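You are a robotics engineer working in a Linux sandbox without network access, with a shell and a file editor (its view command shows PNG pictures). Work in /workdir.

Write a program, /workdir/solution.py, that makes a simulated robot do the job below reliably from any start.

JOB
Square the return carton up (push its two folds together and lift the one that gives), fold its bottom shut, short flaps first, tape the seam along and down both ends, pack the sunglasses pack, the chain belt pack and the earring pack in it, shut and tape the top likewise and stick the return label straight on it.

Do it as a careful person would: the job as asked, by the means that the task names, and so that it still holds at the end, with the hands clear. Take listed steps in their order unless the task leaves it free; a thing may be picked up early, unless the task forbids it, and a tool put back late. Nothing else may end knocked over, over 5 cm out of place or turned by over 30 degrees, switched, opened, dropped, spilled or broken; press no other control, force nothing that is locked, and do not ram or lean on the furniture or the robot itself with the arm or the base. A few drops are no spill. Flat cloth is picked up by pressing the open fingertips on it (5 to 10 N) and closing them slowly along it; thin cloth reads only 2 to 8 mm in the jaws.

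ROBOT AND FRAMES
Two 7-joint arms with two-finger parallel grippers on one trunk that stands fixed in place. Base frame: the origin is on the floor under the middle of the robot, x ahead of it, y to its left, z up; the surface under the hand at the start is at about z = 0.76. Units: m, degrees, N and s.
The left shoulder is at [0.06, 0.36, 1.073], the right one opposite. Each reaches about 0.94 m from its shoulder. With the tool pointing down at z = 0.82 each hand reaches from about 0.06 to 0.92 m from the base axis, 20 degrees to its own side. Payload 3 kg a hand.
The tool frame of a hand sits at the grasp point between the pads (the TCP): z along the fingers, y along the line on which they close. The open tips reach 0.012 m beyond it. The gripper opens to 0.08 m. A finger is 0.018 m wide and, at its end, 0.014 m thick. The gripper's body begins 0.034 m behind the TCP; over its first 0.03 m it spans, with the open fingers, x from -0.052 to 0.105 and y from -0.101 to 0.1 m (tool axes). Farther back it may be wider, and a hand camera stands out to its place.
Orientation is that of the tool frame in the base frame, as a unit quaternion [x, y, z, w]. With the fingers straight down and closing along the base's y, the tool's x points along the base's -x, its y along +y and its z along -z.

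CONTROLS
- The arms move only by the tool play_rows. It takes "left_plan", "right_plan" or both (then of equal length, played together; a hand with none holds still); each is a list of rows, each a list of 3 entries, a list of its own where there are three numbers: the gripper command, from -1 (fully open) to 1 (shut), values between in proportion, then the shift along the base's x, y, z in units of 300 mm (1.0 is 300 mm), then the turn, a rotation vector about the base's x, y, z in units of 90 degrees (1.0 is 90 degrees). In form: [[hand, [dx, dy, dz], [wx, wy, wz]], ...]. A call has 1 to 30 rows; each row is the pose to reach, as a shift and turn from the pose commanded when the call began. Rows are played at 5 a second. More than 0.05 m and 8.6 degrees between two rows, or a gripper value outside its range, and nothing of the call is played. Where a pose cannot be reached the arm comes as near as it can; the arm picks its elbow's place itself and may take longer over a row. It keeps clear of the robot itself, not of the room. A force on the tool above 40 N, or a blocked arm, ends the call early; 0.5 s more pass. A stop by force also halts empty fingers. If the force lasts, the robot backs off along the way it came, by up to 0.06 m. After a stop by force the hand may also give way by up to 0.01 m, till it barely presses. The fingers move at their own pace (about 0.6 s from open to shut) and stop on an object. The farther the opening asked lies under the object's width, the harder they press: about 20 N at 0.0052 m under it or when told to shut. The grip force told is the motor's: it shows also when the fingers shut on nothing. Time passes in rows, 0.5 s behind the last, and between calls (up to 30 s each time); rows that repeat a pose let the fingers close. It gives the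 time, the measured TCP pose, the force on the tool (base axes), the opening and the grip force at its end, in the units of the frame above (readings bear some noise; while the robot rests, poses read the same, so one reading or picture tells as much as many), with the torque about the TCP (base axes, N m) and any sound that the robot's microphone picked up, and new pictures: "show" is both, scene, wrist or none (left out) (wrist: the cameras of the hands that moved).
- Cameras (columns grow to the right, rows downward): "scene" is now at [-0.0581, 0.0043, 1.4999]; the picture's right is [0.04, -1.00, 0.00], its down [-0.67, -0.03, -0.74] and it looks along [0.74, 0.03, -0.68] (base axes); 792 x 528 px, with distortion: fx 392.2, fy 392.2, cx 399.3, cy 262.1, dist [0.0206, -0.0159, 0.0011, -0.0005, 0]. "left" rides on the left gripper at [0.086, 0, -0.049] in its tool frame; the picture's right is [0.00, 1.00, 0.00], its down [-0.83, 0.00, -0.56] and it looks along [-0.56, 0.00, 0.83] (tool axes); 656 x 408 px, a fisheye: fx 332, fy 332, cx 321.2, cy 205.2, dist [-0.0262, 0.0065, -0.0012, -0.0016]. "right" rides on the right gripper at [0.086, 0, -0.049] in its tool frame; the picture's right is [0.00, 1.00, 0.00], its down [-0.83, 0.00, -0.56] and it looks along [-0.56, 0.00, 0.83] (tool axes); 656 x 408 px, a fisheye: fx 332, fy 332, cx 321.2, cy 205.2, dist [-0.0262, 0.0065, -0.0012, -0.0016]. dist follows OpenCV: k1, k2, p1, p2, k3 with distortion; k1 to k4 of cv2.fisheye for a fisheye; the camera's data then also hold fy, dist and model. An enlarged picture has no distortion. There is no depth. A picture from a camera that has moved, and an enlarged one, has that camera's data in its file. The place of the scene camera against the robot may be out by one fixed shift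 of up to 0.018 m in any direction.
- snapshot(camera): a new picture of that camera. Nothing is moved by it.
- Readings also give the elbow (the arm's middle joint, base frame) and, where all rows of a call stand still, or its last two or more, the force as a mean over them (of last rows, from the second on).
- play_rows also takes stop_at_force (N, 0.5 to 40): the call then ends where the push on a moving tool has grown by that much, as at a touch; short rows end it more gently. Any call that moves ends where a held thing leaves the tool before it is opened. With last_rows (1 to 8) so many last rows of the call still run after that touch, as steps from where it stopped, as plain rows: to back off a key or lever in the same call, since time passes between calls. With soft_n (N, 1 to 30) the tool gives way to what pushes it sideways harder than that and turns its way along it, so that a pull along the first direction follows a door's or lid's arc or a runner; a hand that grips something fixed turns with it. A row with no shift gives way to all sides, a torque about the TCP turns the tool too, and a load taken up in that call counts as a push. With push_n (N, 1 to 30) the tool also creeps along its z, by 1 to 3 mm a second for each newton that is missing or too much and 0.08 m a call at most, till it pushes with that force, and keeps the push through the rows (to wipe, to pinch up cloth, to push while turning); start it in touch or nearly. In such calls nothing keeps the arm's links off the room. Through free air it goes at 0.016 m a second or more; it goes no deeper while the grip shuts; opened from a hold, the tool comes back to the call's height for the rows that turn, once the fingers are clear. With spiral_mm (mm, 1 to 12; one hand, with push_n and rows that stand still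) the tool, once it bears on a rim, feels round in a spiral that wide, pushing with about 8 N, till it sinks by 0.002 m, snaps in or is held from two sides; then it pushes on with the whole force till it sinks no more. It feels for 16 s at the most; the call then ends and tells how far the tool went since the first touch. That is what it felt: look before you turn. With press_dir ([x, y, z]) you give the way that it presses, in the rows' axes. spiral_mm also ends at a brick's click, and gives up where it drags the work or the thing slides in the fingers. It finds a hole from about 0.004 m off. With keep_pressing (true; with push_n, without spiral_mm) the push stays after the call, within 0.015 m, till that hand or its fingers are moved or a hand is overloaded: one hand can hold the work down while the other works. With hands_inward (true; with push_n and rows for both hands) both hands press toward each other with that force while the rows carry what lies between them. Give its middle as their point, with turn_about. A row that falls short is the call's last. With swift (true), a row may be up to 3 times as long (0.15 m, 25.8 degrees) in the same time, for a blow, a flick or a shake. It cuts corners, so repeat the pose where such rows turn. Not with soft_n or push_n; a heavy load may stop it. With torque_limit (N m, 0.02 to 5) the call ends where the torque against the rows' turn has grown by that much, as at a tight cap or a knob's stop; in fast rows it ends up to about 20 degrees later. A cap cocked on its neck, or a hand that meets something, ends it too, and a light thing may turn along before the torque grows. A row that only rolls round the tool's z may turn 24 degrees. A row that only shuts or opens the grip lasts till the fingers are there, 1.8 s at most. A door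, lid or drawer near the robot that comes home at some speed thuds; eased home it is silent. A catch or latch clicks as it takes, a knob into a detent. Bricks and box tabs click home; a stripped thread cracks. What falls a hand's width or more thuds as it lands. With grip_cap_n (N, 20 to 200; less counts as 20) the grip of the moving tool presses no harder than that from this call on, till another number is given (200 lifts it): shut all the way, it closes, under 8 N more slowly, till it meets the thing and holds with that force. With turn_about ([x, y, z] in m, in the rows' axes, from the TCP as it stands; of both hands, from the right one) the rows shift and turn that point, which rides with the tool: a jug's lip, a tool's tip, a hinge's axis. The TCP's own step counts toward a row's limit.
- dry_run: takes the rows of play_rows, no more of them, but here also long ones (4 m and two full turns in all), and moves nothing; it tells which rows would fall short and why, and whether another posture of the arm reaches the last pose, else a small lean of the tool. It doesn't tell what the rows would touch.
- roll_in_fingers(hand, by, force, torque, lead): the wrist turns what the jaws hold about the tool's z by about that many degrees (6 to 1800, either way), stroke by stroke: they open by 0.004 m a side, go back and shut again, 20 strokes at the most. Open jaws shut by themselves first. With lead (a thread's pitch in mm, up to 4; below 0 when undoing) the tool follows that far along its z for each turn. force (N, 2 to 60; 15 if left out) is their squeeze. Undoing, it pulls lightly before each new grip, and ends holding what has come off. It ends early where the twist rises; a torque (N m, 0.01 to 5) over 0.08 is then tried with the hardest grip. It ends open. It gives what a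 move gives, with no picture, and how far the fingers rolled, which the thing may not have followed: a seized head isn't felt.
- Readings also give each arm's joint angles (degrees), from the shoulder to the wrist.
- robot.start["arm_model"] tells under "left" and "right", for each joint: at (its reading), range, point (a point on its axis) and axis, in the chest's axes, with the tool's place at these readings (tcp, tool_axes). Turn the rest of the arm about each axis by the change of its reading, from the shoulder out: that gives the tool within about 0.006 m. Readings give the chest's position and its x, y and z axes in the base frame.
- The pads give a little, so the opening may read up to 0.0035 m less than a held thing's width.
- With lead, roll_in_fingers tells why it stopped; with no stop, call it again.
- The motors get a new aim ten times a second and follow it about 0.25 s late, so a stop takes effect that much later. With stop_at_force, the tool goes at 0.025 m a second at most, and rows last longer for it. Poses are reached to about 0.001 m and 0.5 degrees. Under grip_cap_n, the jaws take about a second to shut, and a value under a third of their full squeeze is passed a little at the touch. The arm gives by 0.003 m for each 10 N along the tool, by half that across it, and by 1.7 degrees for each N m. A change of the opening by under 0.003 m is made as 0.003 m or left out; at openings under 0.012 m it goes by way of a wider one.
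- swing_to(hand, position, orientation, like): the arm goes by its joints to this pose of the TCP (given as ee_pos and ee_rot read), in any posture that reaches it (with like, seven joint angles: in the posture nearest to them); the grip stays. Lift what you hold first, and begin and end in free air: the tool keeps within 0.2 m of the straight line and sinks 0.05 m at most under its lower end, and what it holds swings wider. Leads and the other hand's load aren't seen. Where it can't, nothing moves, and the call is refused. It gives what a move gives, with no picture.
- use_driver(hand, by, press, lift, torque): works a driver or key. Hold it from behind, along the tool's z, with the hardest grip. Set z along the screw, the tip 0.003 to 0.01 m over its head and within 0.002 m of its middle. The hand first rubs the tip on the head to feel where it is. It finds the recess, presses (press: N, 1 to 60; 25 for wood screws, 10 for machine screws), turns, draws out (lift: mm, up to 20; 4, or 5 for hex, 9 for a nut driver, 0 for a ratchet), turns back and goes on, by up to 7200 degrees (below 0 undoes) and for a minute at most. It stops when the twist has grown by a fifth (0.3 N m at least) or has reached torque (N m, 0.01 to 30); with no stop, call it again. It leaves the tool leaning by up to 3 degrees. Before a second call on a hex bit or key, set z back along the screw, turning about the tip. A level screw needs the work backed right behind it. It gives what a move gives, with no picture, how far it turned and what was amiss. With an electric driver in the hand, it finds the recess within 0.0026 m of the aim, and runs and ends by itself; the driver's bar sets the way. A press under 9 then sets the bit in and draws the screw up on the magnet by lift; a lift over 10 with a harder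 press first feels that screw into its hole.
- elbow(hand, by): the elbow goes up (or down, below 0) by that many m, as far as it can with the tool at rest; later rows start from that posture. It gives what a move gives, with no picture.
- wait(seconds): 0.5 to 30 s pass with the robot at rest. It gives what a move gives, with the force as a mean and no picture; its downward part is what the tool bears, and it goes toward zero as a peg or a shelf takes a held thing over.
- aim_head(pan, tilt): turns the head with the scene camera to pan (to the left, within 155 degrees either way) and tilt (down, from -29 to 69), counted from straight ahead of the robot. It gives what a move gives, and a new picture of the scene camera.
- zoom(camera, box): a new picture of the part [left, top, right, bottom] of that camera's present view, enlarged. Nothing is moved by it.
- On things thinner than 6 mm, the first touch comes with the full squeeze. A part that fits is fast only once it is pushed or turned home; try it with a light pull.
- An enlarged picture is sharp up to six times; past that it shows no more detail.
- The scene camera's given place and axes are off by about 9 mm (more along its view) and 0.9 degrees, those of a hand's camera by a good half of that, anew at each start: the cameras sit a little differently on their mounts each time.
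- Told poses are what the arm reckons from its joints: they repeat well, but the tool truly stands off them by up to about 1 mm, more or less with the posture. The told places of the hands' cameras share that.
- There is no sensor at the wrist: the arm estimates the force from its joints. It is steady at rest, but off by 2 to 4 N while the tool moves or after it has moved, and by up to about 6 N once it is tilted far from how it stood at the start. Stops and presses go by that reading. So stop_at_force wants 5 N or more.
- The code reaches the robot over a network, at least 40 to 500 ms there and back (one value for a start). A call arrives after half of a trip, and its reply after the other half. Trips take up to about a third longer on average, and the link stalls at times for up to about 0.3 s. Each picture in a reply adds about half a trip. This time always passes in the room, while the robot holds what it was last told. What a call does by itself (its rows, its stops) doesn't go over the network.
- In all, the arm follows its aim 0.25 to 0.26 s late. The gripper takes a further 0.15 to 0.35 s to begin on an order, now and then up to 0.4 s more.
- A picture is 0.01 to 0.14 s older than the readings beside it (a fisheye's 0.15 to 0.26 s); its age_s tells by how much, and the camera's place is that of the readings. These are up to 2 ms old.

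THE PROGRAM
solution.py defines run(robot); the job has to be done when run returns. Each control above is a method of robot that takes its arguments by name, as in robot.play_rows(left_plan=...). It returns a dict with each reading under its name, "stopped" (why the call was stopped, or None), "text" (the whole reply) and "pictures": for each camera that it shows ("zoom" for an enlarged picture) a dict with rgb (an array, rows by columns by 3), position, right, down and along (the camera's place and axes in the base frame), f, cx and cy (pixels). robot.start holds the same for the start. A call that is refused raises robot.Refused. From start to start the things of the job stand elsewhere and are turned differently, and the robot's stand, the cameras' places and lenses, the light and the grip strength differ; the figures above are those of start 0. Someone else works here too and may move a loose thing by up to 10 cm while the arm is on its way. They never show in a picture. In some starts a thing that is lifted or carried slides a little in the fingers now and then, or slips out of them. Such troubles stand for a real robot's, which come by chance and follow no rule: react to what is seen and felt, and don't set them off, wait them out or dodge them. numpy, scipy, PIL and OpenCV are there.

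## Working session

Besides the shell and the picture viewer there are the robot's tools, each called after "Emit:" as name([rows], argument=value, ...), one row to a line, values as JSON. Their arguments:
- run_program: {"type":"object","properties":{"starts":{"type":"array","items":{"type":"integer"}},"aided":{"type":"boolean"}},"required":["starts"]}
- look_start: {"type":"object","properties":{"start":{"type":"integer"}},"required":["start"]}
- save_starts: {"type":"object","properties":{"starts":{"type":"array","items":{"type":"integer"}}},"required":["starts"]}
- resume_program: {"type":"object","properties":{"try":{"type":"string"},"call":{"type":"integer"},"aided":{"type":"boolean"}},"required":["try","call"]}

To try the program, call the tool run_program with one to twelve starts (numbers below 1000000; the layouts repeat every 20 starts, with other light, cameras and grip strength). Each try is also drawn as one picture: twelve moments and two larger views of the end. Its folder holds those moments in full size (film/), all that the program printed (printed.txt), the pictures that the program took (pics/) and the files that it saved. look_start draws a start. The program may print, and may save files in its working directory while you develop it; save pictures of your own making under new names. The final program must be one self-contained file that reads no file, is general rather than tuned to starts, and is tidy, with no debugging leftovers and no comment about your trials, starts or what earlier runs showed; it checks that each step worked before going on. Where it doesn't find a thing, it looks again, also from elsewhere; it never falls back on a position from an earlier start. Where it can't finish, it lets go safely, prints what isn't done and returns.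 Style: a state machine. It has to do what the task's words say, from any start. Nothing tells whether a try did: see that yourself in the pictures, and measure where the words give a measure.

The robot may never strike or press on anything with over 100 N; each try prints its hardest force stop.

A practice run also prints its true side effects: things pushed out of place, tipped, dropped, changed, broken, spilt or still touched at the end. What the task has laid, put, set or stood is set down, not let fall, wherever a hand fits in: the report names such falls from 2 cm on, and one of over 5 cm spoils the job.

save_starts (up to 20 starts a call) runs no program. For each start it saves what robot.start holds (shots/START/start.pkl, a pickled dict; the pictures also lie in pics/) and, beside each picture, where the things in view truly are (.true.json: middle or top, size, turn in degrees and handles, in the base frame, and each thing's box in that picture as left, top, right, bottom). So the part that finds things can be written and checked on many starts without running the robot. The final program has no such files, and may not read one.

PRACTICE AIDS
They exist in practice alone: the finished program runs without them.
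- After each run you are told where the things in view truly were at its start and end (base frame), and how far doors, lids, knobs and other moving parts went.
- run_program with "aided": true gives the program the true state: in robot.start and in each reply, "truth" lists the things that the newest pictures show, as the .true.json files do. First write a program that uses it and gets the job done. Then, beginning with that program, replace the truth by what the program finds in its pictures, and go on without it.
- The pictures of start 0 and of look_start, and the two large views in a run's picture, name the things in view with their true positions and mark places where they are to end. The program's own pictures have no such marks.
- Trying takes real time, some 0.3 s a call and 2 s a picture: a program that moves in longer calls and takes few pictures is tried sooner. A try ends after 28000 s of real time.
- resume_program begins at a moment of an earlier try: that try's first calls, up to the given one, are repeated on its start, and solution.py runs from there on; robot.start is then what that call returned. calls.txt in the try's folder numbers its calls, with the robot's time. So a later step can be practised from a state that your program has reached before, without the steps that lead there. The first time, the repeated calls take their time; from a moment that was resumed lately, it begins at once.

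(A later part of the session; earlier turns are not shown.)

```bash
cd /workdir; cat src/a_geom.py src/c_arms.py src/d_ways.py
```

```text
import collections
import contextlib
import copy
import functools
import itertools
import math

import cv2
import numpy as np
from scipy.spatial.transform import Rotation as Rot

X, Y, Z = np.eye(3)
SIDES = ("left", "right")
TABLE = 0.76
PATIENCE = 10


def sin(degrees):
    return math.sin(math.radians(degrees))


def cos(degrees):
    return math.cos(math.radians(degrees))


def unit(v):
    return np.asarray(v, float) / np.linalg.norm(v)


def heading(degrees):
    return np.array([cos(degrees), sin(degrees), 0.0])


def azimuth(v):
    return math.degrees(math.atan2(v[1], v[0]))


def wrap(degrees, period=360.0):
    return (degrees + period / 2) % period - period / 2


def turn(axis, degrees):
    return Rot.from_rotvec(unit(axis) * math.radians(degrees)).as_matrix()


def axes(z, x):
    """The rotation whose z axis is z and whose x axis lies as near to x as it can."""
    z = unit(z)
    x = unit(np.asarray(x, float) - z * np.dot(x, z))
    return np.stack([x, np.cross(z, x), z], 1)


class Trouble(Exception):
    """A step did not work out."""


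class Pose:
    """A place and an orientation; for a hand also the opening of its jaws (None: as they are)."""

    def __init__(self, p, R=None, jaws=None):
        self.p = np.array(p, float)
        self.R = np.eye(3) if R is None else np.array(R, float)
        self.jaws = jaws

    def __mul__(self, other):
        if isinstance(other, Pose):
            return Pose(self.p + self.R @ other.p, self.R @ other.R, other.jaws)
        return self.p + np.asarray(other, float) @ self.R.T

    def inv(self):
        return Pose(-self.R.T @ self.p, self.R.T)

    def shifted(self, d):
        return Pose(self.p + np.asarray(d, float), self.R, self.jaws)

    def back(self, length):
        return self.shifted(-length * self.R[:, 2])

    def turned(self, axis, degrees, about=None):
        T = turn(axis, degrees)
        centre = self.p if about is None else np.asarray(about, float)
        return Pose(centre + T @ (self.p - centre), T @ self.R, self.jaws)

    def reversed(self):
        return self.turned(self.R[:, 2], 180)

    def opened(self, jaws):
        return Pose(self.p, self.R, jaws)

    def gap(self, other):
        return (float(np.linalg.norm(other.p - self.p)),
                math.degrees(Rot.from_matrix(other.R @ self.R.T).magnitude()))

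    def near(self, other, length, angle):
        return bool(np.all(np.array(self.gap(other)) < (length, angle)))

    def toward(self, other, s):
        w = Rot.from_matrix(other.R @ self.R.T).as_rotvec()
        jaws = other.jaws if None in (self.jaws, other.jaws) else self.jaws + s * (other.jaws - self.jaws)
        return Pose(self.p + s * (other.p - self.p), Rot.from_rotvec(s * w).as_matrix() @ self.R, jaws)

    @property
    def yaw(self):
        return azimuth(self.R[:, 0])


def placed(x, y, yaw, z=TABLE):
    return Pose([x, y, z], turn(Z, yaw))


def grounded(pose):
    return placed(*pose.p[:2], pose.yaw)


def matrix(pose):
    return np.vstack([np.c_[pose.R, pose.p], [0, 0, 0, 1]])


def block(low, high, pose=Pose(0 * Z)):
    """The matrix that takes the cube from -1 to 1 onto a block with these corners in the pose's frame."""
    low, high = np.minimum(low, high), np.maximum(low, high)
    return matrix(pose) @ matrix(Pose((low + high) / 2, np.diag((high - low) / 2)))


def tip(point, z, x, jaws=None):
    """The tool pose that has the ends of the fingers at the point."""
    return Pose(point, axes(z, x), jaws).back(0.012)


def refine(poses, step, spin):
    """The same way, with poses put in between so that none is too far from the one before."""
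    way = [poses[0]]
    for goal in poses[1:]:
        start = way[-1]
        length, angle = start.gap(goal)
        n = max(1, math.ceil(max(length / step, angle / spin) - 1e-6))
        way += [start.toward(goal, (k + 1) / n) for k in range(n)]
    return way


def distance(points, obstacles):
    """From points to the nearest obstacle: a pose under its middle, and its half length, half width and height."""
    found = []
    for pose, size in obstacles:
        local = pose.inv() * points
        outside = np.concatenate([np.abs(local[..., :2]), local[..., 2:]], -1) - size
        found.append(np.linalg.norm(np.maximum(outside, 0), axis=-1) + np.minimum(outside.max(-1), 0))
    return np.min(found, 0)


class Arms:
    """Moves the hands: along given ways by rows, and from one way to the next by planned swings."""

    PARKED = np.radians([-10, -25, 0, 115, 0, 90, 0])
    WORTH = (-190, 10, 30, 60), (-590, 11, 33, 36)

    def __init__(self, robot):
        self.robot, self.last = robot, robot.start
        chest = np.array(robot.start["chest position"])
        self.chains = {h: Chain(robot.start["arm_model"][h], chest) for h in SIDES}
        self.aim = {h: self.pose(h).opened(min(0.08, self.opening(h))) for h in SIDES}
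        self.load = {h: np.zeros((0, 3)) for h in SIDES}
        self.obstacles = {}

    def pose(self, h):
        return Pose(self.last[h + "_ee_pos"], Rot.from_quat(self.last[h + "_ee_rot"]).as_matrix())

    def joints(self, h):
        return np.radians(self.last[h + "_joint angles"])

    def opening(self, h):
        return self.last[h + "_opening"]

    def holds(self, h):
        return self.last[h + "_gripper_force"] > 3 and self.opening(h) > 0.00015

    def call(self, control, **arguments):
        self.last = {**self.last, "stopped": None, **getattr(self.robot, control)(**arguments)}
        if self.last["stopped"]:
            self.settle(*SIDES)
        return self.last

    def settle(self, *hands):
        for h in hands:
            self.aim[h] = self.pose(h).opened(self.aim[h].jaws)

    def move(self, left=None, right=None, step=0.045, spin=8.0, hold=0, feel=False, **options):
        """Leads one hand or both through poses. With feel, a stop is told (False) and is no trouble."""
        ways = {h: w if isinstance(w, list) else [w] for h, w in zip(SIDES, (left, right)) if w is not None}
        rows = {h: [self.aim[h]] for h in ways}
        for leg in range(max(map(len, ways.values()))):
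            goals = {h: w[min(leg, len(w) - 1)] for h, w in ways.items()}
            count = max(len(refine([rows[h][-1], goals[h]], step, spin)) - 1 for h in ways)
            for h, goal in goals.items():
                start = rows[h][-1]
                goal = goal.opened(start.jaws) if goal.jaws is None else goal
                rows[h] += [start.toward(goal, (k + 1) / count) for k in range(count)]
        rows = {h: r[1:] + r[-1:] * hold for h, r in rows.items()}
        total = len(next(iter(rows.values())))
        calls = math.ceil(total / 30)
        for c in range(calls):
            part = {h: r[c * total // calls:(c + 1) * total // calls] for h, r in rows.items()}
            self.call("play_rows", **{h + "_plan": [self.row(h, q) for q in r] for h, r in part.items()}, **options)
            self.aim.update({h: r[-1] for h, r in part.items()})
            short = [h for h in ways if not self.aim[h].near(self.pose(h), 0.018, 6)]
            if self.last["stopped"] or short:
                self.settle(*ways)
                if feel and self.last["stopped"]:
                    return False
                raise Trouble(self.last["stopped"] or f"the {short[0]} hand fell short")
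        return True

    def row(self, h, q):
        w = Rot.from_matrix(q.R @ self.aim[h].R.T).as_rotvec() / (math.pi / 2)
        return [float(np.clip(1 - q.jaws / 0.04, -1, 1)), ((q.p - self.aim[h].p) / 0.3).tolist(), w.tolist()]

    def grip(self, hold=0, **jaws):
        self.move(**{h: self.aim[h].opened(j) for h, j in jaws.items()}, hold=hold)

    def postures(self, h, ways):
        """The best few ways to do one of the given ways: (comfort, index of the way, postures along it)."""
        chain, found = self.chains[h], []
        for index, way in enumerate(ways):
            track, worst = chain.follow(np.r_[[self.joints(h)], chain.seeds(way[0])], way)
            if len(worst):
                ease = worst.min(1)
                if "flaps" in self.obstacles:
                    links = chain.balls(track.reshape(-1, 7))[:, 4:10].reshape(len(track), -1, 6, 3)
                    ease = np.minimum(ease, 10 + 1000 * (distance(links, [self.obstacles["flaps"]]) - chain.RADII[4:10]).min((0, 2)))
                rank = np.interp(ease, *self.WORTH) - 1.5 * np.abs(track[0] - self.joints(h)).sum(1)
                found += [(rank[k], ease[k], index, track[:, k]) for k in np.argsort(-rank)[:8]]
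        return sorted(found, key=lambda f: -f[0])[:12]

    def plan(self, **ways):
        """Postures for one hand or both, each given a list of ways to choose from; gives their comfort too."""
        chain, options = self.chains["left"], {}
        for h in SIDES:
            found = self.postures(h, ways[h]) if h in ways else [(99, 99, None, self.joints(h)[None])]
            options[h] = [(*f, self.chains[h].balls(f[3][np.linspace(0, len(f[3]) - 1, 8).round().astype(int)]))
                          for f in found]
        best = (-math.inf, -math.inf, None)
        for left, right in itertools.product(*options.values()):
            room = 500 * chain.room(left[4], right[4], slice(2, None), slice(2, None)).min() - 5
            rank = min(left[0], right[0], np.interp(room, *self.WORTH)) + 0.05 * (left[0] + right[0])
            if rank > best[0]:
                choice = {h: (f[2], f[3][0]) for h, f in zip(SIDES, (left, right)) if h in ways}
                best = (rank, min(left[1], right[1], room), choice)
        return best[1:]

    def bring(self, **ways):
        """Takes the hands to where their ways begin, and tells for each which of its ways it is to go."""
        _, choice = self.plan(**ways)
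        if choice is None:
            raise Trouble("a pose is out of reach")
        chosen = {h: ways[h][index] for h, (index, _) in choice.items()}
        jaws = {h: w[0].jaws for h, w in chosen.items() if w[0].jaws not in (None, self.aim[h].jaws)}
        self.go(**{h: posture for h, (_, posture) in choice.items()})
        self.move(**{h: w[0] for h, w in chosen.items()}, hold=2 if jaws else 0)
        return chosen

    def park(self, *hands):
        self.go(**{h: self.PARKED for h in hands})

    def go(self, **postures):
        """Swings the arms to these postures, first the one whose way is free."""
        while postures:
            routes = {h: self.route(h, q) for h, q in postures.items()}
            free = {h: routes[h][0] + min(0, self.apart(h, q[None])[0] - 0.05) for h, q in postures.items()}
            h = max(free, key=free.get)
            other = SIDES[h == "left"]
            if free[h] < -0.015 and other in postures and np.abs(self.joints(other) - self.PARKED).max() > 0.1:
                h, routes[other] = other, self.route(other, self.PARKED)
            else:
                del postures[h]
            for q in routes[h][1]:
                self.swing(h, q)

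    def apart(self, h, q):
        """The room between one arm in these postures and the other as it stands."""
        chain, other = self.chains[h], SIDES[h == "left"]
        return chain.room(chain.balls(q), self.chains[other].balls(self.joints(other)[None]), slice(2, None))

    def clearance(self, h, q):
        chain = self.chains[h]
        balls = chain.balls(q)
        room = np.minimum(self.apart(h, q) - 0.04, chain.comfort(q)[:, [3, 5]].min(1) / 500 + 0.03)
        p, R = chain.forward(q)[:2]
        balls = np.concatenate([balls, p[:, None] + self.load[h] @ R.transpose(0, 2, 1)], 1)
        radii = np.r_[chain.RADII, [0.025] * len(self.load[h])]
        return np.minimum(room, (distance(balls[:, 3:], self.obstacles.values()) - radii[3:]).min(1))

    def route(self, h, posture):
        """Postures to swing through so that nothing is touched, and by how much that is missed (0: not at all)."""
        chain, start = self.chains[h], self.joints(h)

        def raised(q, lift):
            pose = chain.pose(q)
            inward = unit((chain.shoulder - pose.p) * (X + Y)) * lift * 0.4
            outward = np.linalg.norm((chain.shoulder - pose.p)[:2]) < 0.5
            return [chain.solve(q[None], pose.shifted(Z * lift + (0 if outward else inward)), 10)[0][0]] if lift else []

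        def miss(stops):
            q = np.concatenate([np.linspace(a, b, 12) for a, b in zip([start, *stops], [*stops, posture])])
            room, places = self.clearance(h, q), chain.forward(q)[0]
            ends = [room[k] + 0.15 * np.linalg.norm(places - places[k], axis=1) for k in (0, -1)]
            lack = np.minimum(0.0, room - np.minimum(0.04, np.minimum(*ends)) + 0.008)
            return lack.min() + lack.mean()

        def bridged(lift):
            a, b = (raised(q, lift)[0] for q in (start, posture))
            ends = chain.pose(a).p, chain.pose(b).p
            between = [chain.solve(q[None], Pose(p, chain.pose(q).R), 8)[0][0]
                       for q, p in zip(np.linspace(a, b, 4)[1:3], np.linspace(*ends, 4)[1:3])]
            return [a, *between, b]

        lifts = (0, 0), (0, 0.1), (0.1, 0), (0.1, 0.1), (0.2, 0.2), (0.3, 0.3)
        stops = max([*([*raised(start, first), *raised(posture, last)] for first, last in lifts), bridged(0.1), bridged(0.2)],
                    key=lambda s: miss(s) - 0.001 * len(s))
        best, chance = miss(stops), np.random.default_rng(0)
        if best < -0.004:
            stops = np.array(max(bridged(0.1), bridged(0.2), key=miss))
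            best = miss(stops)
            for size in np.tile([0.08, 0.2, 0.4], 150):
                step = chance.normal(0, size, (4, 7)) * (chance.random((4, 1)) < 0.5) * (chance.random(7) < 0.5)
                trial = np.clip(stops + step, *(chain.limits + [0.1, -0.1]).T)
                if miss(trial) > best + 0.0005:
                    best, stops = miss(trial), trial
                if best > -0.002:
                    break
        return best, [*stops, posture]

    def swing(self, h, posture, splits=2):
        chain, start = self.chains[h], self.joints(h)
        p, R = chain.forward(np.linspace(start, posture, 9))[:2]
        if np.abs(posture - start).max() < 0.02:
            return
        bent = np.linalg.norm(p - np.linspace(p[0], p[-1], 9), axis=1).max() > 0.17
        if not splits or not (bent or p[:, 2].min() < min(p[0, 2], p[-1, 2]) - 0.04):
            try:
                self.call("swing_to", hand=h, position=p[-1].tolist(), like=np.degrees(posture).tolist(),
                          orientation=Rot.from_matrix(R[-1]).as_quat().tolist())
            except self.robot.Refused:
                if not splits:
                    if self.apart(h, np.linspace(start, posture, 9)).min() < 0.02:
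                        raise Trouble("the arms are in each other's way") from None
                    self.move(**{h: [Pose(*pose) for pose in zip(p[2::2], R[2::2])]}, step=0.03)
                    return
            else:
                self.settle(h)
                if self.last["stopped"]:
                    raise Trouble(self.last["stopped"])
                return
        self.swing(h, (start + posture) / 2, splits - 1)
        self.swing(h, posture, splits - 1)


# The carton's frame: origin on the table under its middle, x along the seam to the left, y toward the robot.
LENGTH, WIDTH, WALL, CARD, FLAP, SLOT = 0.22, 0.16, 0.101, 0.0035, 0.0815, 0.0022
OUTS = X, -X, Y, -Y
RIM = {"bottom": 0.182, "top": 0.103}
SHUT, TAPING_YAW = 88, 112
FINGER, PAD, REACH = 0.00875, 0.014, 0.775
HAND_HULL = np.array([*itertools.product((-0.019, 0.019), np.linspace(-0.102, 0.102, 11), (-0.034, -0.075, -0.115)),
                      *itertools.product((-FINGER, FINGER), (-0.055, 0.055), (0.012, -0.015)),
                      *itertools.product((-0.052, 0.11), (-0.015, 0.015), (-0.05, -0.08))])
FLAT_HULL = np.array([[x, y, 0.005] for x in np.linspace(-0.19, 0.19, 9) for y in np.linspace(-0.131, 0.131, 7)])
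PACKS = {"sunglasses": (0.15, 0.055, 0.04), "chain belt": (0.095, 0.056, 0.036), "earring": (0.075, 0.052, 0.028)}
LABEL, FEEDER = (0.114, 0.076), 0.075

# The tape gun's frame: x from the handle to the roller, z up as it lies.
GUN_HEIGHT, GUN_TAIL, HANDLE_Y = 0.029, -0.132, -0.0175
ROLL, ROLLER, ROLLER_RADIUS = np.array([0.0363, 0.0095, 0]), np.array([0.14, -0.051, 0]), 0.0125
GUN_GRIP = Pose([-0.047, HANDLE_Y, -0.002], axes([sin(28), 0, -cos(28)], X))
GUN_BLOCKS = (((0.031, 0.008), (0.053, 0.053, 0.058)), ((-0.09, HANDLE_Y), (0.065, 0.012, 0.046)),
              ((0.11, -0.035), (0.04, 0.03, 0.058)))
GUN_RESTS = (Pose(Z * GUN_HEIGHT), Pose(Z * 0.026, turn(X, 180)),
             Pose(Z * 0.0495, turn(Y, -21.6) @ turn(X, -90)), Pose(Z * 0.045, turn(Y, -6.6) @ turn(X, 90)))


class Flap:
    """One of the four upper flaps. Its angle counts from upright, and grows as it is folded in."""

    def __init__(self, out, rim):
        self.out, self.along = np.asarray(out, float), np.cross(Z, out)
        self.long = abs(out[1]) > 0.5
        self.span = LENGTH if self.long else WIDTH
        self.hinge = self.out * ((WIDTH if self.long else LENGTH) + CARD) / 2 + Z * (rim - CARD * (not self.long))

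    def radial(self, angle):
        return Z * cos(angle) - self.out * sin(angle)

    def normal(self, angle):
        return self.out * cos(angle) + Z * sin(angle)

    def at(self, angle, radius, depth=CARD / 2):
        return self.hinge + radius * self.radial(angle) + depth * self.normal(angle)

    def leaf(self, angle):
        corner = np.array([CARD / 2, self.span / 2 - SLOT, 0])
        return block(-corner, corner + Z * FLAP, Pose(self.hinge, axes(self.radial(angle), self.normal(angle))))


def touch(point, normal, z, x, jaws):
    """The hand with the foremost edge or corner of its finger ends on a point of a face."""
    R = axes(z, x)
    lead = np.sign(np.round(-np.asarray(normal) @ R, 3))
    return tip(point - R @ (lead * [FINGER, jaws / 2 + PAD, 0]), z, x, jaws)


def leaning(out, lean):
    return -out * sin(lean) - Z * cos(lean)


def both_rolls(way):
    return [way, [pose.reversed() for pose in way]]


def diamond(opening):
    """The length of the diagonal between the folds, and its angles with the short and the long wall."""
    length = math.sqrt(LENGTH ** 2 + WIDTH ** 2 + 2 * LENGTH * WIDTH * cos(opening))
    long = math.degrees(math.asin(WIDTH * sin(opening) / length))
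    return length, opening - long, long


def on_fold(side, opening, tilt, jaws, squeeze):
    """A hand on its fold of the opening carton. Frame: x from the left fold to the right one, z to the upper walls."""
    length, *angles = diamond(opening)
    upper, lower = angles if side == "left" else angles[::-1]
    z, y = np.array([sin(tilt), -cos(tilt)]), np.array([cos(tilt), sin(tilt)])
    up, down = np.array([-sin(upper), cos(upper)]), np.array([-sin(lower), -cos(lower)])
    if tilt >= 90 - lower:
        outer = np.linalg.solve([down, up], [CARD, CARD - jaws * (up @ y)])
    else:
        past = CARD * down + 0.002 * z
        outer = np.linalg.solve([y, up], [CARD * (down @ y), CARD - jaws * (up @ y)])
        outer = past if tilt < 45 or (outer - past) @ z < 0 else outer
    a, b = outer + y * jaws / 2
    s = 1 if side == "left" else -1
    return tip([s * (a + squeeze - length / 2), 0, b], [s * z[0], 0, z[1]], -Y, jaws)


def pitched(pose, degrees):
    """The hand tilted about its closing line, on the corner of its fingers that then leads."""
    corner = math.copysign(FINGER, degrees)
    return pose.turned(pose.R[:, 1], -degrees, pose * [corner, 0, 0.012]).shifted(-pose.R[:, 0] * corner * bool(degrees))


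def squaring_way(side, flat, stand, pitch=0):
    """From the folds of the flat carton up into the air, and round so that its bottom flaps point up."""
    s = 1 if side == "left" else -1
    tilt, height = (12, 0.0035) if side == "left" else (16, 0.009)
    across = s * X * cos(tilt) + Z * sin(tilt)
    beside = flat * tip(Z * height - s * X * 0.202 + 0.04 * across, leaning(-s * X, tilt), -Y, 0.08)
    pushed = beside.shifted(s * flat.R[:, 0] * 0.018)
    way = [beside.shifted(Z * 0.09), beside.shifted(Z * 0.02), beside, pushed, pushed.shifted(Z * 0.025 * (s < 0))]
    for opening, tilts, jaws, height, nose, roll, squeeze, share in (
            (20, (20, 22), 0.08, 0.04, 5, 0, 0.003, 0), (30, (28, 26), 0.06, 0.06, 3, 0, 0.002, 0),
            (45, (38, 32), 0.04, 0.1, 0, 0, 0.002, 0.1), (60, (50, 42), 0.025, 0.14, 0, 0, 0.001, 0.4),
            (62, (70, 60), 0.025, 0.18, 0, 0, 0.001, 0.8), (66, (90, 90), 0.025, 0.23, 0, 0, 0.001, 1),
            (68, (90, 90), 0.025, 0.23, 0, 45, 0.001, 1), (70, (90, 90), 0.025, 0.22, 0, 90, 0.001, 1)):
        frame = flat.toward(stand, share) * Pose(Z * height, turn(Y, -nose) @ turn(X, -roll))
        way.append(frame * on_fold(side, opening, tilts[s < 0], jaws, squeeze))
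    return [pitched(pose, pitch) for pose in way[:-3]] + way[-3:]


def standing_fold(side, stand, opening, height):
    return stand * Pose(Z * height, turn(X, -90)) * on_fold(side, opening, 90, 0.025, 0.001)


def prefold_way(flap, start, camera):
    """Shut fingers bend a short flap far in, so that it stays low, and leave."""
    def on(angle):
        tilt = max(42, 8 - angle)
        radius = 0.044 + PAD * (1 if angle + tilt < 90 else -1)
        return touch(flap.at(angle, radius) + 0.025 * camera, flap.normal(angle), leaning(flap.out, tilt), camera, 0)

    near = on(start).shifted(flap.out * 0.035)
    out = on(65).shifted(Z * 0.02)
    return [near.shifted(flap.out * 0.03 + Z * 0.05), near, *map(on, np.linspace(start, 127, 14)), on(110), on(90),
            on(75), out, out.back(0.09)]


def spread_way(flap, most, lean, camera):
    """Open fingers reach in behind an upright flap and bend it outward."""
    def on(angle):
        return touch(flap.at(angle, 0.06, -CARD / 2), -flap.normal(angle), leaning(flap.out, lean), camera * flap.out, 0.06)

    inside = on(0).shifted(-flap.out * (0.012 + 0.022 * sin(lean)))
    arc = [on(a) for a in np.linspace(-max(lean, 10), -most, 7)]
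    return [inside.shifted(Z * 0.07 + flap.out * 0.05), inside.shifted(Z * 0.05), inside, *arc, *arc[-2:1:-1], arc[2].shifted(Z * 0.09)]


def holder(rim, side, angle, lift=0.0):
    """Open fingers on the ends of both short flaps, close by one long flap."""
    point = Flap(X, rim).at(angle, FLAP - 0.002)
    return tip(side * 0.05 + Z * (point[2] + lift), -Z, side, min(0.08, 2 * point[0] + 0.007))


def pinch(flap, end, angle, jaws, inset=0.018):
    """The hand at one end of a long flap, with the flap between its pads."""
    radial = flap.radial(angle)
    return Pose(flap.at(angle, 0.069, 0) + end * (LENGTH / 2 - inset),
                axes(-end * cos(10) - radial * sin(10), radial), jaws)


def straddle(rim, angle, lift=0.0, lean=52):
    """The left fingers on both long flaps, near the left end."""
    point = Flap(Y, rim).at(angle, 0.068)
    return touch(X * 0.07 + Z * (point[2] + lift), Z, leaning(X, lean), -X, min(0.08, 2 * point[1]))


def end_grip(out, roll, pitch, height, gap, jaws):
    """The finger ends on an end wall, rolled about a level axle at this height. They grip up to a pitch of 15 degrees."""
    point = out * (LENGTH / 2 + CARD + gap) + Z * math.copysign(FINGER, pitch)
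    return Pose(Z * height, turn(X, roll)) * touch(point, out, leaning(out, 90 - pitch), -Z, jaws)


def taping(top, x, up, lean):
    """The tape gun with its roller's axle at x, up over the carton's top, and its handle leaning to the left."""
    return Pose(X * x + Z * (top + up), axes(Y, leaning(X, lean))) * Pose(-ROLLER)


def laying_out(roll):
    """The gun hangs by its tail; its roller trails on the table till it lies right side up, and it is pushed home."""
    stations = [(0.09, 0.33, 10), (0.09, 0.266, 45), (-0.06, 0.249, 40)]
    stations += [(0.032 - 0.284 * cos(a) + 0.029 * sin(a), 0.284 * sin(a) + 0.029 * (cos(a) - 1), 10 + a / 2) for a in range(55, -1, -11)]
    return [Pose([x, HANDLE_Y, up], axes(leaning(-X, lean), roll * X)) for x, up, lean in (*stations, (GUN_TAIL, 0, 10))]


def toppling(gun):
    """Shut fingers push the gun that stands on its edge over, so that it lies right side up."""
    over = tip(gun * ROLL + Z * 0.033, -Z, -heading(gun.yaw), 0)
    return [over.shifted(gun.R[:, 2] * side + Z * up) for side, up in ((0.052, 0.12), (0.052, 0), (-0.02, 0), (0, 0.12))]


class Loose:
    """Where a thing on the table is gripped (best first) and where it is pressed on to slide it. Frame: on the table under it."""

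    def __init__(self, grips, outline, top, size, turns):
        self.grips, self.outline, self.top, self.size, self.turns = grips, np.array(outline), top, size, turns

    @classmethod
    def pack(cls, size):
        grips = [Pose(Z * (size[2] - 0.003), turn(X, tilt) @ axes(leaning(-roll * X, 15), roll * X), 0.08)
                 for tilt in (0, 8, -8) for roll in (1, -1)]
        outline = [[x * size[0], y * size[1], 0.02] for x in np.linspace(-0.5, 0.5, 7) for y in (-0.5, 0.5)]
        return cls(grips, outline, 0 * Z, size, range(-45, 46, 15))

    @classmethod
    def gun(cls, up):
        grips = [Pose([GUN_TAIL, up * HANDLE_Y, GUN_HEIGHT], axes(leaning(-roll * X, lean), roll * X), 0.05)
                 for lean in (10, 35) for roll in (1, -1)]
        outline = [ROLL + 0.055 * heading(a) for a in range(0, 360, 30)] + [ROLLER + 0.012 * X, [-0.152, HANDLE_Y, 0]]
        return cls(grips, np.array(outline) * [1, up, 1] + Z * 0.02, ROLL * [1, up, 1], (0.08, 0.08, 0.0545), [0])

    def pressed(self, yaw, lean):
        """The finger ends on its top, as far apart as they fit on it."""
        length, width, height = self.size
        spread = min((length - 0.026) / (abs(sin(yaw)) + 1e-6), (width - 0.022) / (abs(cos(yaw)) + 1e-6), 0.08)
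        return touch(self.top + Z * (height - 0.0045), Z, leaning(heading(yaw), lean), heading(yaw), spread - PAD)


def viewpoint(target, out, height):
    """The open hand whose camera looks at the target from so far out and above it."""
    R = axes(-out - Z * height, out) @ axes([-0.56, 0, 0.83], [0.83, 0, 0.56]).T
    return Pose(target + out + Z * height - R @ [0.086, 0, -0.049], R, 0.08)


def laying(hand, slot, camera):
    """The hand above the open carton and in it, at its left end (slot 1), its right end or its middle."""
    tilt = 25 * slot if slot else -10 * (hand == "left")
    put = Pose([0.06 * slot, 0, 0.056 if slot else 0.046], turn(Y, -tilt) @ axes(leaning(-camera * Y, 15), camera * Y))
    return [put.shifted(Z * 0.2), put]


def on_tab(x, up, camera, jaws=0.0):
    """The hand on the label's free end (frame: the flat label, x from that end to the other), one finger above it."""
    return tip(X * x + Z * up, leaning(-X, 40), camera * Y, jaws)


def peeling(camera):
    """Round the end that stands over the feeder, and up till the label is off."""
    return [on_tab(-0.08, 0.07, camera, 0.04), on_tab(-0.06, -0.002, camera, 0.04), on_tab(-0.032, -0.002, camera, 0.04),
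            on_tab(-0.032, 0.016, camera, 0.04), on_tab(-0.02, 0.046, camera), on_tab(-0.004, 0.076, camera), on_tab(0, 0.16, camera)]


def sticking(camera):
    """The label comes down on its far end and is rolled flat from there."""
    return [on_tab(x, up, camera) for x, up in ((-0.001, 0.13), (-0.001, 0.085), (-0.001, 0.074), (-0.023, 0.043), (-0.032, 0.018))]


def smoothing():
    """The backs of the finger ends, leaning so far that they slide, hold the label's far end and then rub it down."""
    stations = ((0.13, 0.06, 0.022), (0.047, 0.02, 0.022), (0.047, -0.003, 0.022), (-0.05, -0.003, 0.022), (-0.05, 0.004, 0.046),
                (-0.05, -0.003, 0.046), (0.05, -0.003, 0.046), (0.05, 0.004, 0), (0.05, -0.003, 0), (-0.05, -0.003, 0), (-0.04, 0.06, 0))
    return [touch(X * x + Z * up, Z, leaning(X, 52), -X, jaws) for x, up, jaws in stations]
```

```bash
cd /workdir; sed -n 312,428p src/h_job.py; cat src/b_chain.py
```

```text
        if not self.at["flat carton"].near(flat, 0.015, 6):
            return "make_room"
        for part, step in ((1, 0.025), (2, 0.005), (slice(3, 5), 0.005), (slice(5, -2), 0.014)):
            self.both(way, part, step=step, spin=5)
        stages = [(stand, opening, 0.14) for opening in (75, 90, 105, 120, 131, 131, 131, 120, 105, 90)]
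        stages += [(stand.toward(goal, share), 90, 0.14) for share in (0.25, 0.5, 0.75, 1)] + [(goal, 90, 0.131)]
        arms.move(**{h: [standing_fold(h, *stage) for stage in stages] for h in SIDES}, step=0.014, hold=1)
        arms.move(**{h: [arms.aim[h].back(0.04), arms.aim[h].back(0.06).shifted(Z * 0.1)] for h in SIDES}, step=0.025)
        del self.at["flat carton"]
        self.expect(goal * placed(0, 0, 142, 0), 0, 0)
        return "check_square"

    def check_square(self):
        if not self.search("carton") or abs(self.eyes.skew) > 15:
            return "survey"
        self.tick("square the carton up")
        return "fold_short"

    def carry(self, ways, goal):
        """Both hands close in on the carton, move it and leave it. A way has three poses before the hold and two after."""
        way = self.approach("carton", ways)
        self.both(way, slice(1, 3), step=0.025)
        self.both(way, 3, step=0.004, hold=1)
        self.both(way, slice(4, -3), step=0.02, spin=6)
        self.both(way, -3, step=0.006, hold=1)
        self.expect(goal)
        self.both(way, slice(-2, None), step=0.025)

    def end_way(self, out, jaws, goal, stages):
        """A hand on an end wall; each stage tells the share of the way to the goal, and roll, pitch and height."""
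        def at(stage, gap):
            return self.box.toward(goal, stage[0]) * end_grip(out, *stage[1:], gap, jaws)

        return [at(stages[0], 0.04).shifted(Z * 0.08), at(stages[0], 0.025), at(stages[0], 0.006),
                *(at(stage, -0.0035) for stage in stages), at(stages[-1], 0.015), at(stages[-1], 0.03).shifted(Z * 0.12)]

    def aligned(self):
        return self.box.near(placed(*self.place, TAPING_YAW), 0.02, 8)

    def align(self):
        """Slides the carton by its end walls to where it is taped."""
        goal = placed(*self.place, TAPING_YAW)
        stages = [(share, 180, -15, self.rim - 0.023) for share in (0, 0.2, 0.4, 0.6, 0.8, 0.95, 1)]
        self.carry(lambda: {h: [self.end_way(out, 0.07, goal, stages)] for h, out in zip(SIDES, (X, -X))}, goal)
        self.see("carton")
        return "hold_shut"

    def turn_round(self):
        """Gives the shut carton half a turn in two goes, with a fingertip pressed on each of two opposite corners of its top."""
        def way(sign):
            def on(share, lift):
                frame = self.box.toward(goal, share)
                out = sign * heading(90 + 0.5 * wrap(azimuth(frame.R @ corner) - 90))
                return touch(frame * (sign * corner + Z * (self.top + lift)), Z, leaning(out, 15), out, 0)

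            return [on(0, 0.08), on(0, 0.03), on(0, 0.008), *(on(s, -0.0035) for s in np.linspace(0, 1, 17)), on(1, 0.02), on(1, 0.08)]

        for yaw in (TAPING_YAW + 88, TAPING_YAW)[self.box.yaw < 80:]:
            goal = placed(*self.place, yaw)
            corner = max((np.array([x, y, 0]) for x in (-0.095, 0.095) for y in (-0.066, 0.066)),
                         key=lambda c: self.box.toward(goal, 0.5).R @ c @ heading(100))
            self.carry(lambda: {"left": [way(1)], "right": [way(-1)]}, goal)
            self.see("carton")
        return "hold_shut"

    def flip(self):
        """Turns the carton over between the hands: it swivels on the left fingertips and the right hand rolls it."""
        axle, goal = 0.08, placed(self.place[0], self.place[1] - 0.03, 72)
        stages = [(0, 0, 15, self.top - axle), (0, 0, 15, 0.17), (0.4, 45, 10, 0.19), (0.6, 90, 2, 0.19), (0.6, 90, -2, 0.19),
                  (0.8, 135, -10, 0.19), (1, 189, -15, 0.16), (1, 189, -15, axle + 0.015), (1, 187, -15, axle + 0.002)]
        self.carry(lambda: {"left": [self.end_way(X, 0, goal, [(stage[0], 180, -15, stage[3]) for stage in stages])],
                            "right": [self.end_way(-X, 0.07, goal, [(stage[0], sense * stage[1], *stage[2:]) for stage in stages])
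                                      for sense in (1, -1)]}, goal)
        return "check_flip"

    def check_flip(self):
        """Whether the carton now shows its open top or still its shut bottom."""
        def suppose(end):
            self.end, self.eyes.rim, self.eyes.skew = end, RIM[end], 0.0
            self.expect(None, *[SHUT * (end == "bottom")] * 2)
            return self.eyes.nearby("carton", views)[0]

        views = self.eyes.take(self.box.p + Z * 0.1, 0.26)
        suppose(max(RIM, key=suppose))
        self.see("carton")
        return "spread" if self.end == "top" else "flip"

    # The flaps

    def fold_short(self):
        arms, flaps = self.arms, dict(zip(SIDES, (Flap(X, self.rim), Flap(-X, self.rim))))

        def ways():
            return max(({h: [self.within(prefold_way(flaps[h], min(0, angle), camera))] for h, angle in zip(SIDES, self.eyes.angles)}
                        for camera in (Y, -Y)), key=lambda choice: arms.plan(**choice)[0])

        way = self.approach("carton", ways)
        self.both(way, 1, step=0.03)
        self.both(way, slice(2, -1), step=0.012)
        self.both(way, -1)
        self.expect(short=58)
        self.see("carton", (0, 1))
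        return "fold_long" if self.eyes.angles[:2].min() > 45 else "fold_short"

    def fold_long(self):
        """One hand holds the short flaps down while the other lays a long flap over them; then both long flaps are creased."""
        arms, ends = self.arms, {"left": X, "right": -X}

        def rest(side):
            return self.eyes.angles[2 if side[1] > 0 else 3]

        def pinch_ways(h, side):
            def rolled(angles, jaws=0.0, inset=0.018, over=0.0):
                flap = Flap(side, self.rim)
                return self.within([pinch(flap, ends[h], a, jaws, inset).shifted(over * flap.normal(a)) for a in angles])

            return both_rolls(rolled([rest(side)], 0.045, -0.06) + rolled([rest(side)], 0.045) + rolled(np.linspace(rest(side), 60, 11))


class Chain:
    """Kinematics of one arm, for many postures at once."""

    HAND = np.array([[0, 0, -0.21], [0, 0, -0.14], [0, 0.07, -0.07], [0, -0.07, -0.07], [0, 0, -0.07], [0.096, 0, -0.069],
                     [0, 0.02, -0.01], [0, -0.02, -0.01]])
    RADII = np.array([70, 70, 65, 65, 65, 60, 55, 50, 55, 50, 48, 40, 40, 45, 25, 20, 20]) / 1000

    def __init__(self, model, chest):
        self.q0 = np.radians(model["at"])
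        self.limits = np.radians(model["range"])
        self.points = np.array(model["point"]) + chest
        self.axes = np.array([unit(a) for a in model["axis"]])
        self.tcp = np.array(model["tcp"]) + chest
        self.tool = Rot.from_matrix(np.array(model["tool_axes"]).T).as_matrix()
        self.skews = [np.cross(np.eye(3), a) for a in self.axes]
        self.shoulder = self.points[0]

    def forward(self, q):
        R, t = np.tile(np.eye(3), (len(q), 1, 1)), np.zeros((len(q), 3))
        points, ways = [], []
        for i, K in enumerate(self.skews):
            points.append(R @ self.points[i] + t)
            ways.append(R @ self.axes[i])
            d = (q[:, i] - self.q0[i])[:, None, None]
            R = R @ (np.eye(3) + np.sin(d) * K + (1 - np.cos(d)) * (K @ K))
            t = points[-1] - R @ self.points[i]
        return R @ self.tcp + t, R @ self.tool, np.stack(points, 1), np.stack(ways, 1)

    def pose(self, posture):
        p, R = self.forward(posture[None])[:2]
        return Pose(p[0], R[0])

    def solve(self, q, pose, rounds):
        """The postures nearest to q that reach the pose, and by how much each misses it."""
        middle, half = self.limits.mean(1), np.ptp(self.limits, axis=1) / 2
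        for left in range(rounds, -1, -1):
            p, R, points, ways = self.forward(q)
            e = np.c_[pose.p - p, 0.3 * Rot.from_matrix(pose.R @ R.transpose(0, 2, 1)).as_rotvec()]
            if not left:
                return q, np.linalg.norm(e, axis=1)
            Jt = np.concatenate([np.cross(ways, p[:, None] - points), 0.3 * ways], 2)
            J = Jt.transpose(0, 2, 1)
            ease = -0.05 * ((q - middle) / half) ** 9 * (left > 2)
            e = e - (J @ ease[..., None])[..., 0]
            dq = ease + (Jt @ np.linalg.solve(J @ Jt + 1e-4 * np.eye(6), e[..., None]))[..., 0]
            dq *= np.minimum(1, 0.35 / (np.abs(dq).max(1, keepdims=True) + 1e-9))
            q = np.clip(q + dq, *self.limits.T)

    def balls(self, q):
        """Centres of the balls that stand for the arm: base, shoulder, upper arm, elbow, forearm, wrist, hand."""
        p, R, at, ways = self.forward(q)
        forearm = ways[:, 4] * np.sign(self.axes[4] @ (self.points[4] - self.points[3]))
        arm = [at[:, 0] - 0.14 * Z, at[:, 0], (at[:, 0] + at[:, 2]) / 2, at[:, 2], at[:, 3],
               at[:, 4] - 0.28 * forearm, at[:, 4] - 0.15 * forearm, at[:, 4] + 0.05 * ways[:, 5], at[:, 4]]
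        return np.concatenate([np.stack(arm, 1), p[:, None] + self.HAND @ R.transpose(0, 2, 1)], 1)

    def room(self, a, b, these=slice(None), those=slice(None)):
        d = np.linalg.norm(a[..., these, None, :] - b[..., None, those, :], axis=-1)
        return (d - self.RADII[these, None] - self.RADII[those]).min((-1, -2))

    def comfort(self, q):
        """How far postures are from joint limits, singularities, the arm itself and the table, in degrees."""
        balls, degrees = self.balls(q), np.degrees(q)
        trunk = np.linalg.norm(balls[:, 4:, :2] - [-0.05, 0], axis=2) - self.RADII[4:] - 0.13
        return np.stack([np.degrees(np.minimum(q - self.limits[:, 0], self.limits[:, 1] - q)).min(1),
                         degrees[:, 5] - 8, degrees[:, 3] - 32,
                         500 * self.room(balls, balls, slice(7, None), slice(0, 3)),
                         1000 * (balls[:, 3:10, 2] - self.RADII[3:10] - TABLE - 0.05).min(1), 500 * trunk.min(1)], 1)

    def seeds(self, pose):
        aim = math.radians(azimuth(pose.back(0.2).p - self.shoulder))
        shoulders = [(0, 0.2, 0), (0, -0.5, 0)] + [(s * a, b, -s * a) for s in (1, -1)
                                                   for a, b in ((0.8, 0.5), (1.2, 1.0), (1.0, -0.7))]
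        return np.array([[aim + a, b, c, 2.1, e, 1.2, g] for a, b, c in shoulders
                         for e in (-1.6, 0, 1.6) for g in (-2.8, -0.8, 1.2)])

    def follow(self, q, poses):
        """Leads postures along a way; gives those that get through, as (way, posture, joint), and their comfort."""
        track, worst = [], np.full((len(q), 6), 60.0)
        for k, pose in enumerate(refine(poses, 0.12, 25)):
            q, miss = self.solve(q, pose, 4 if k else 22)
            good = miss < 0.004
            q, worst, track = q[good], worst[good], [t[good] for t in track]
            if not len(q):
                break
            track.append(q)
            worst = np.minimum(worst, self.comfort(q))
        return np.array(track), worst
```

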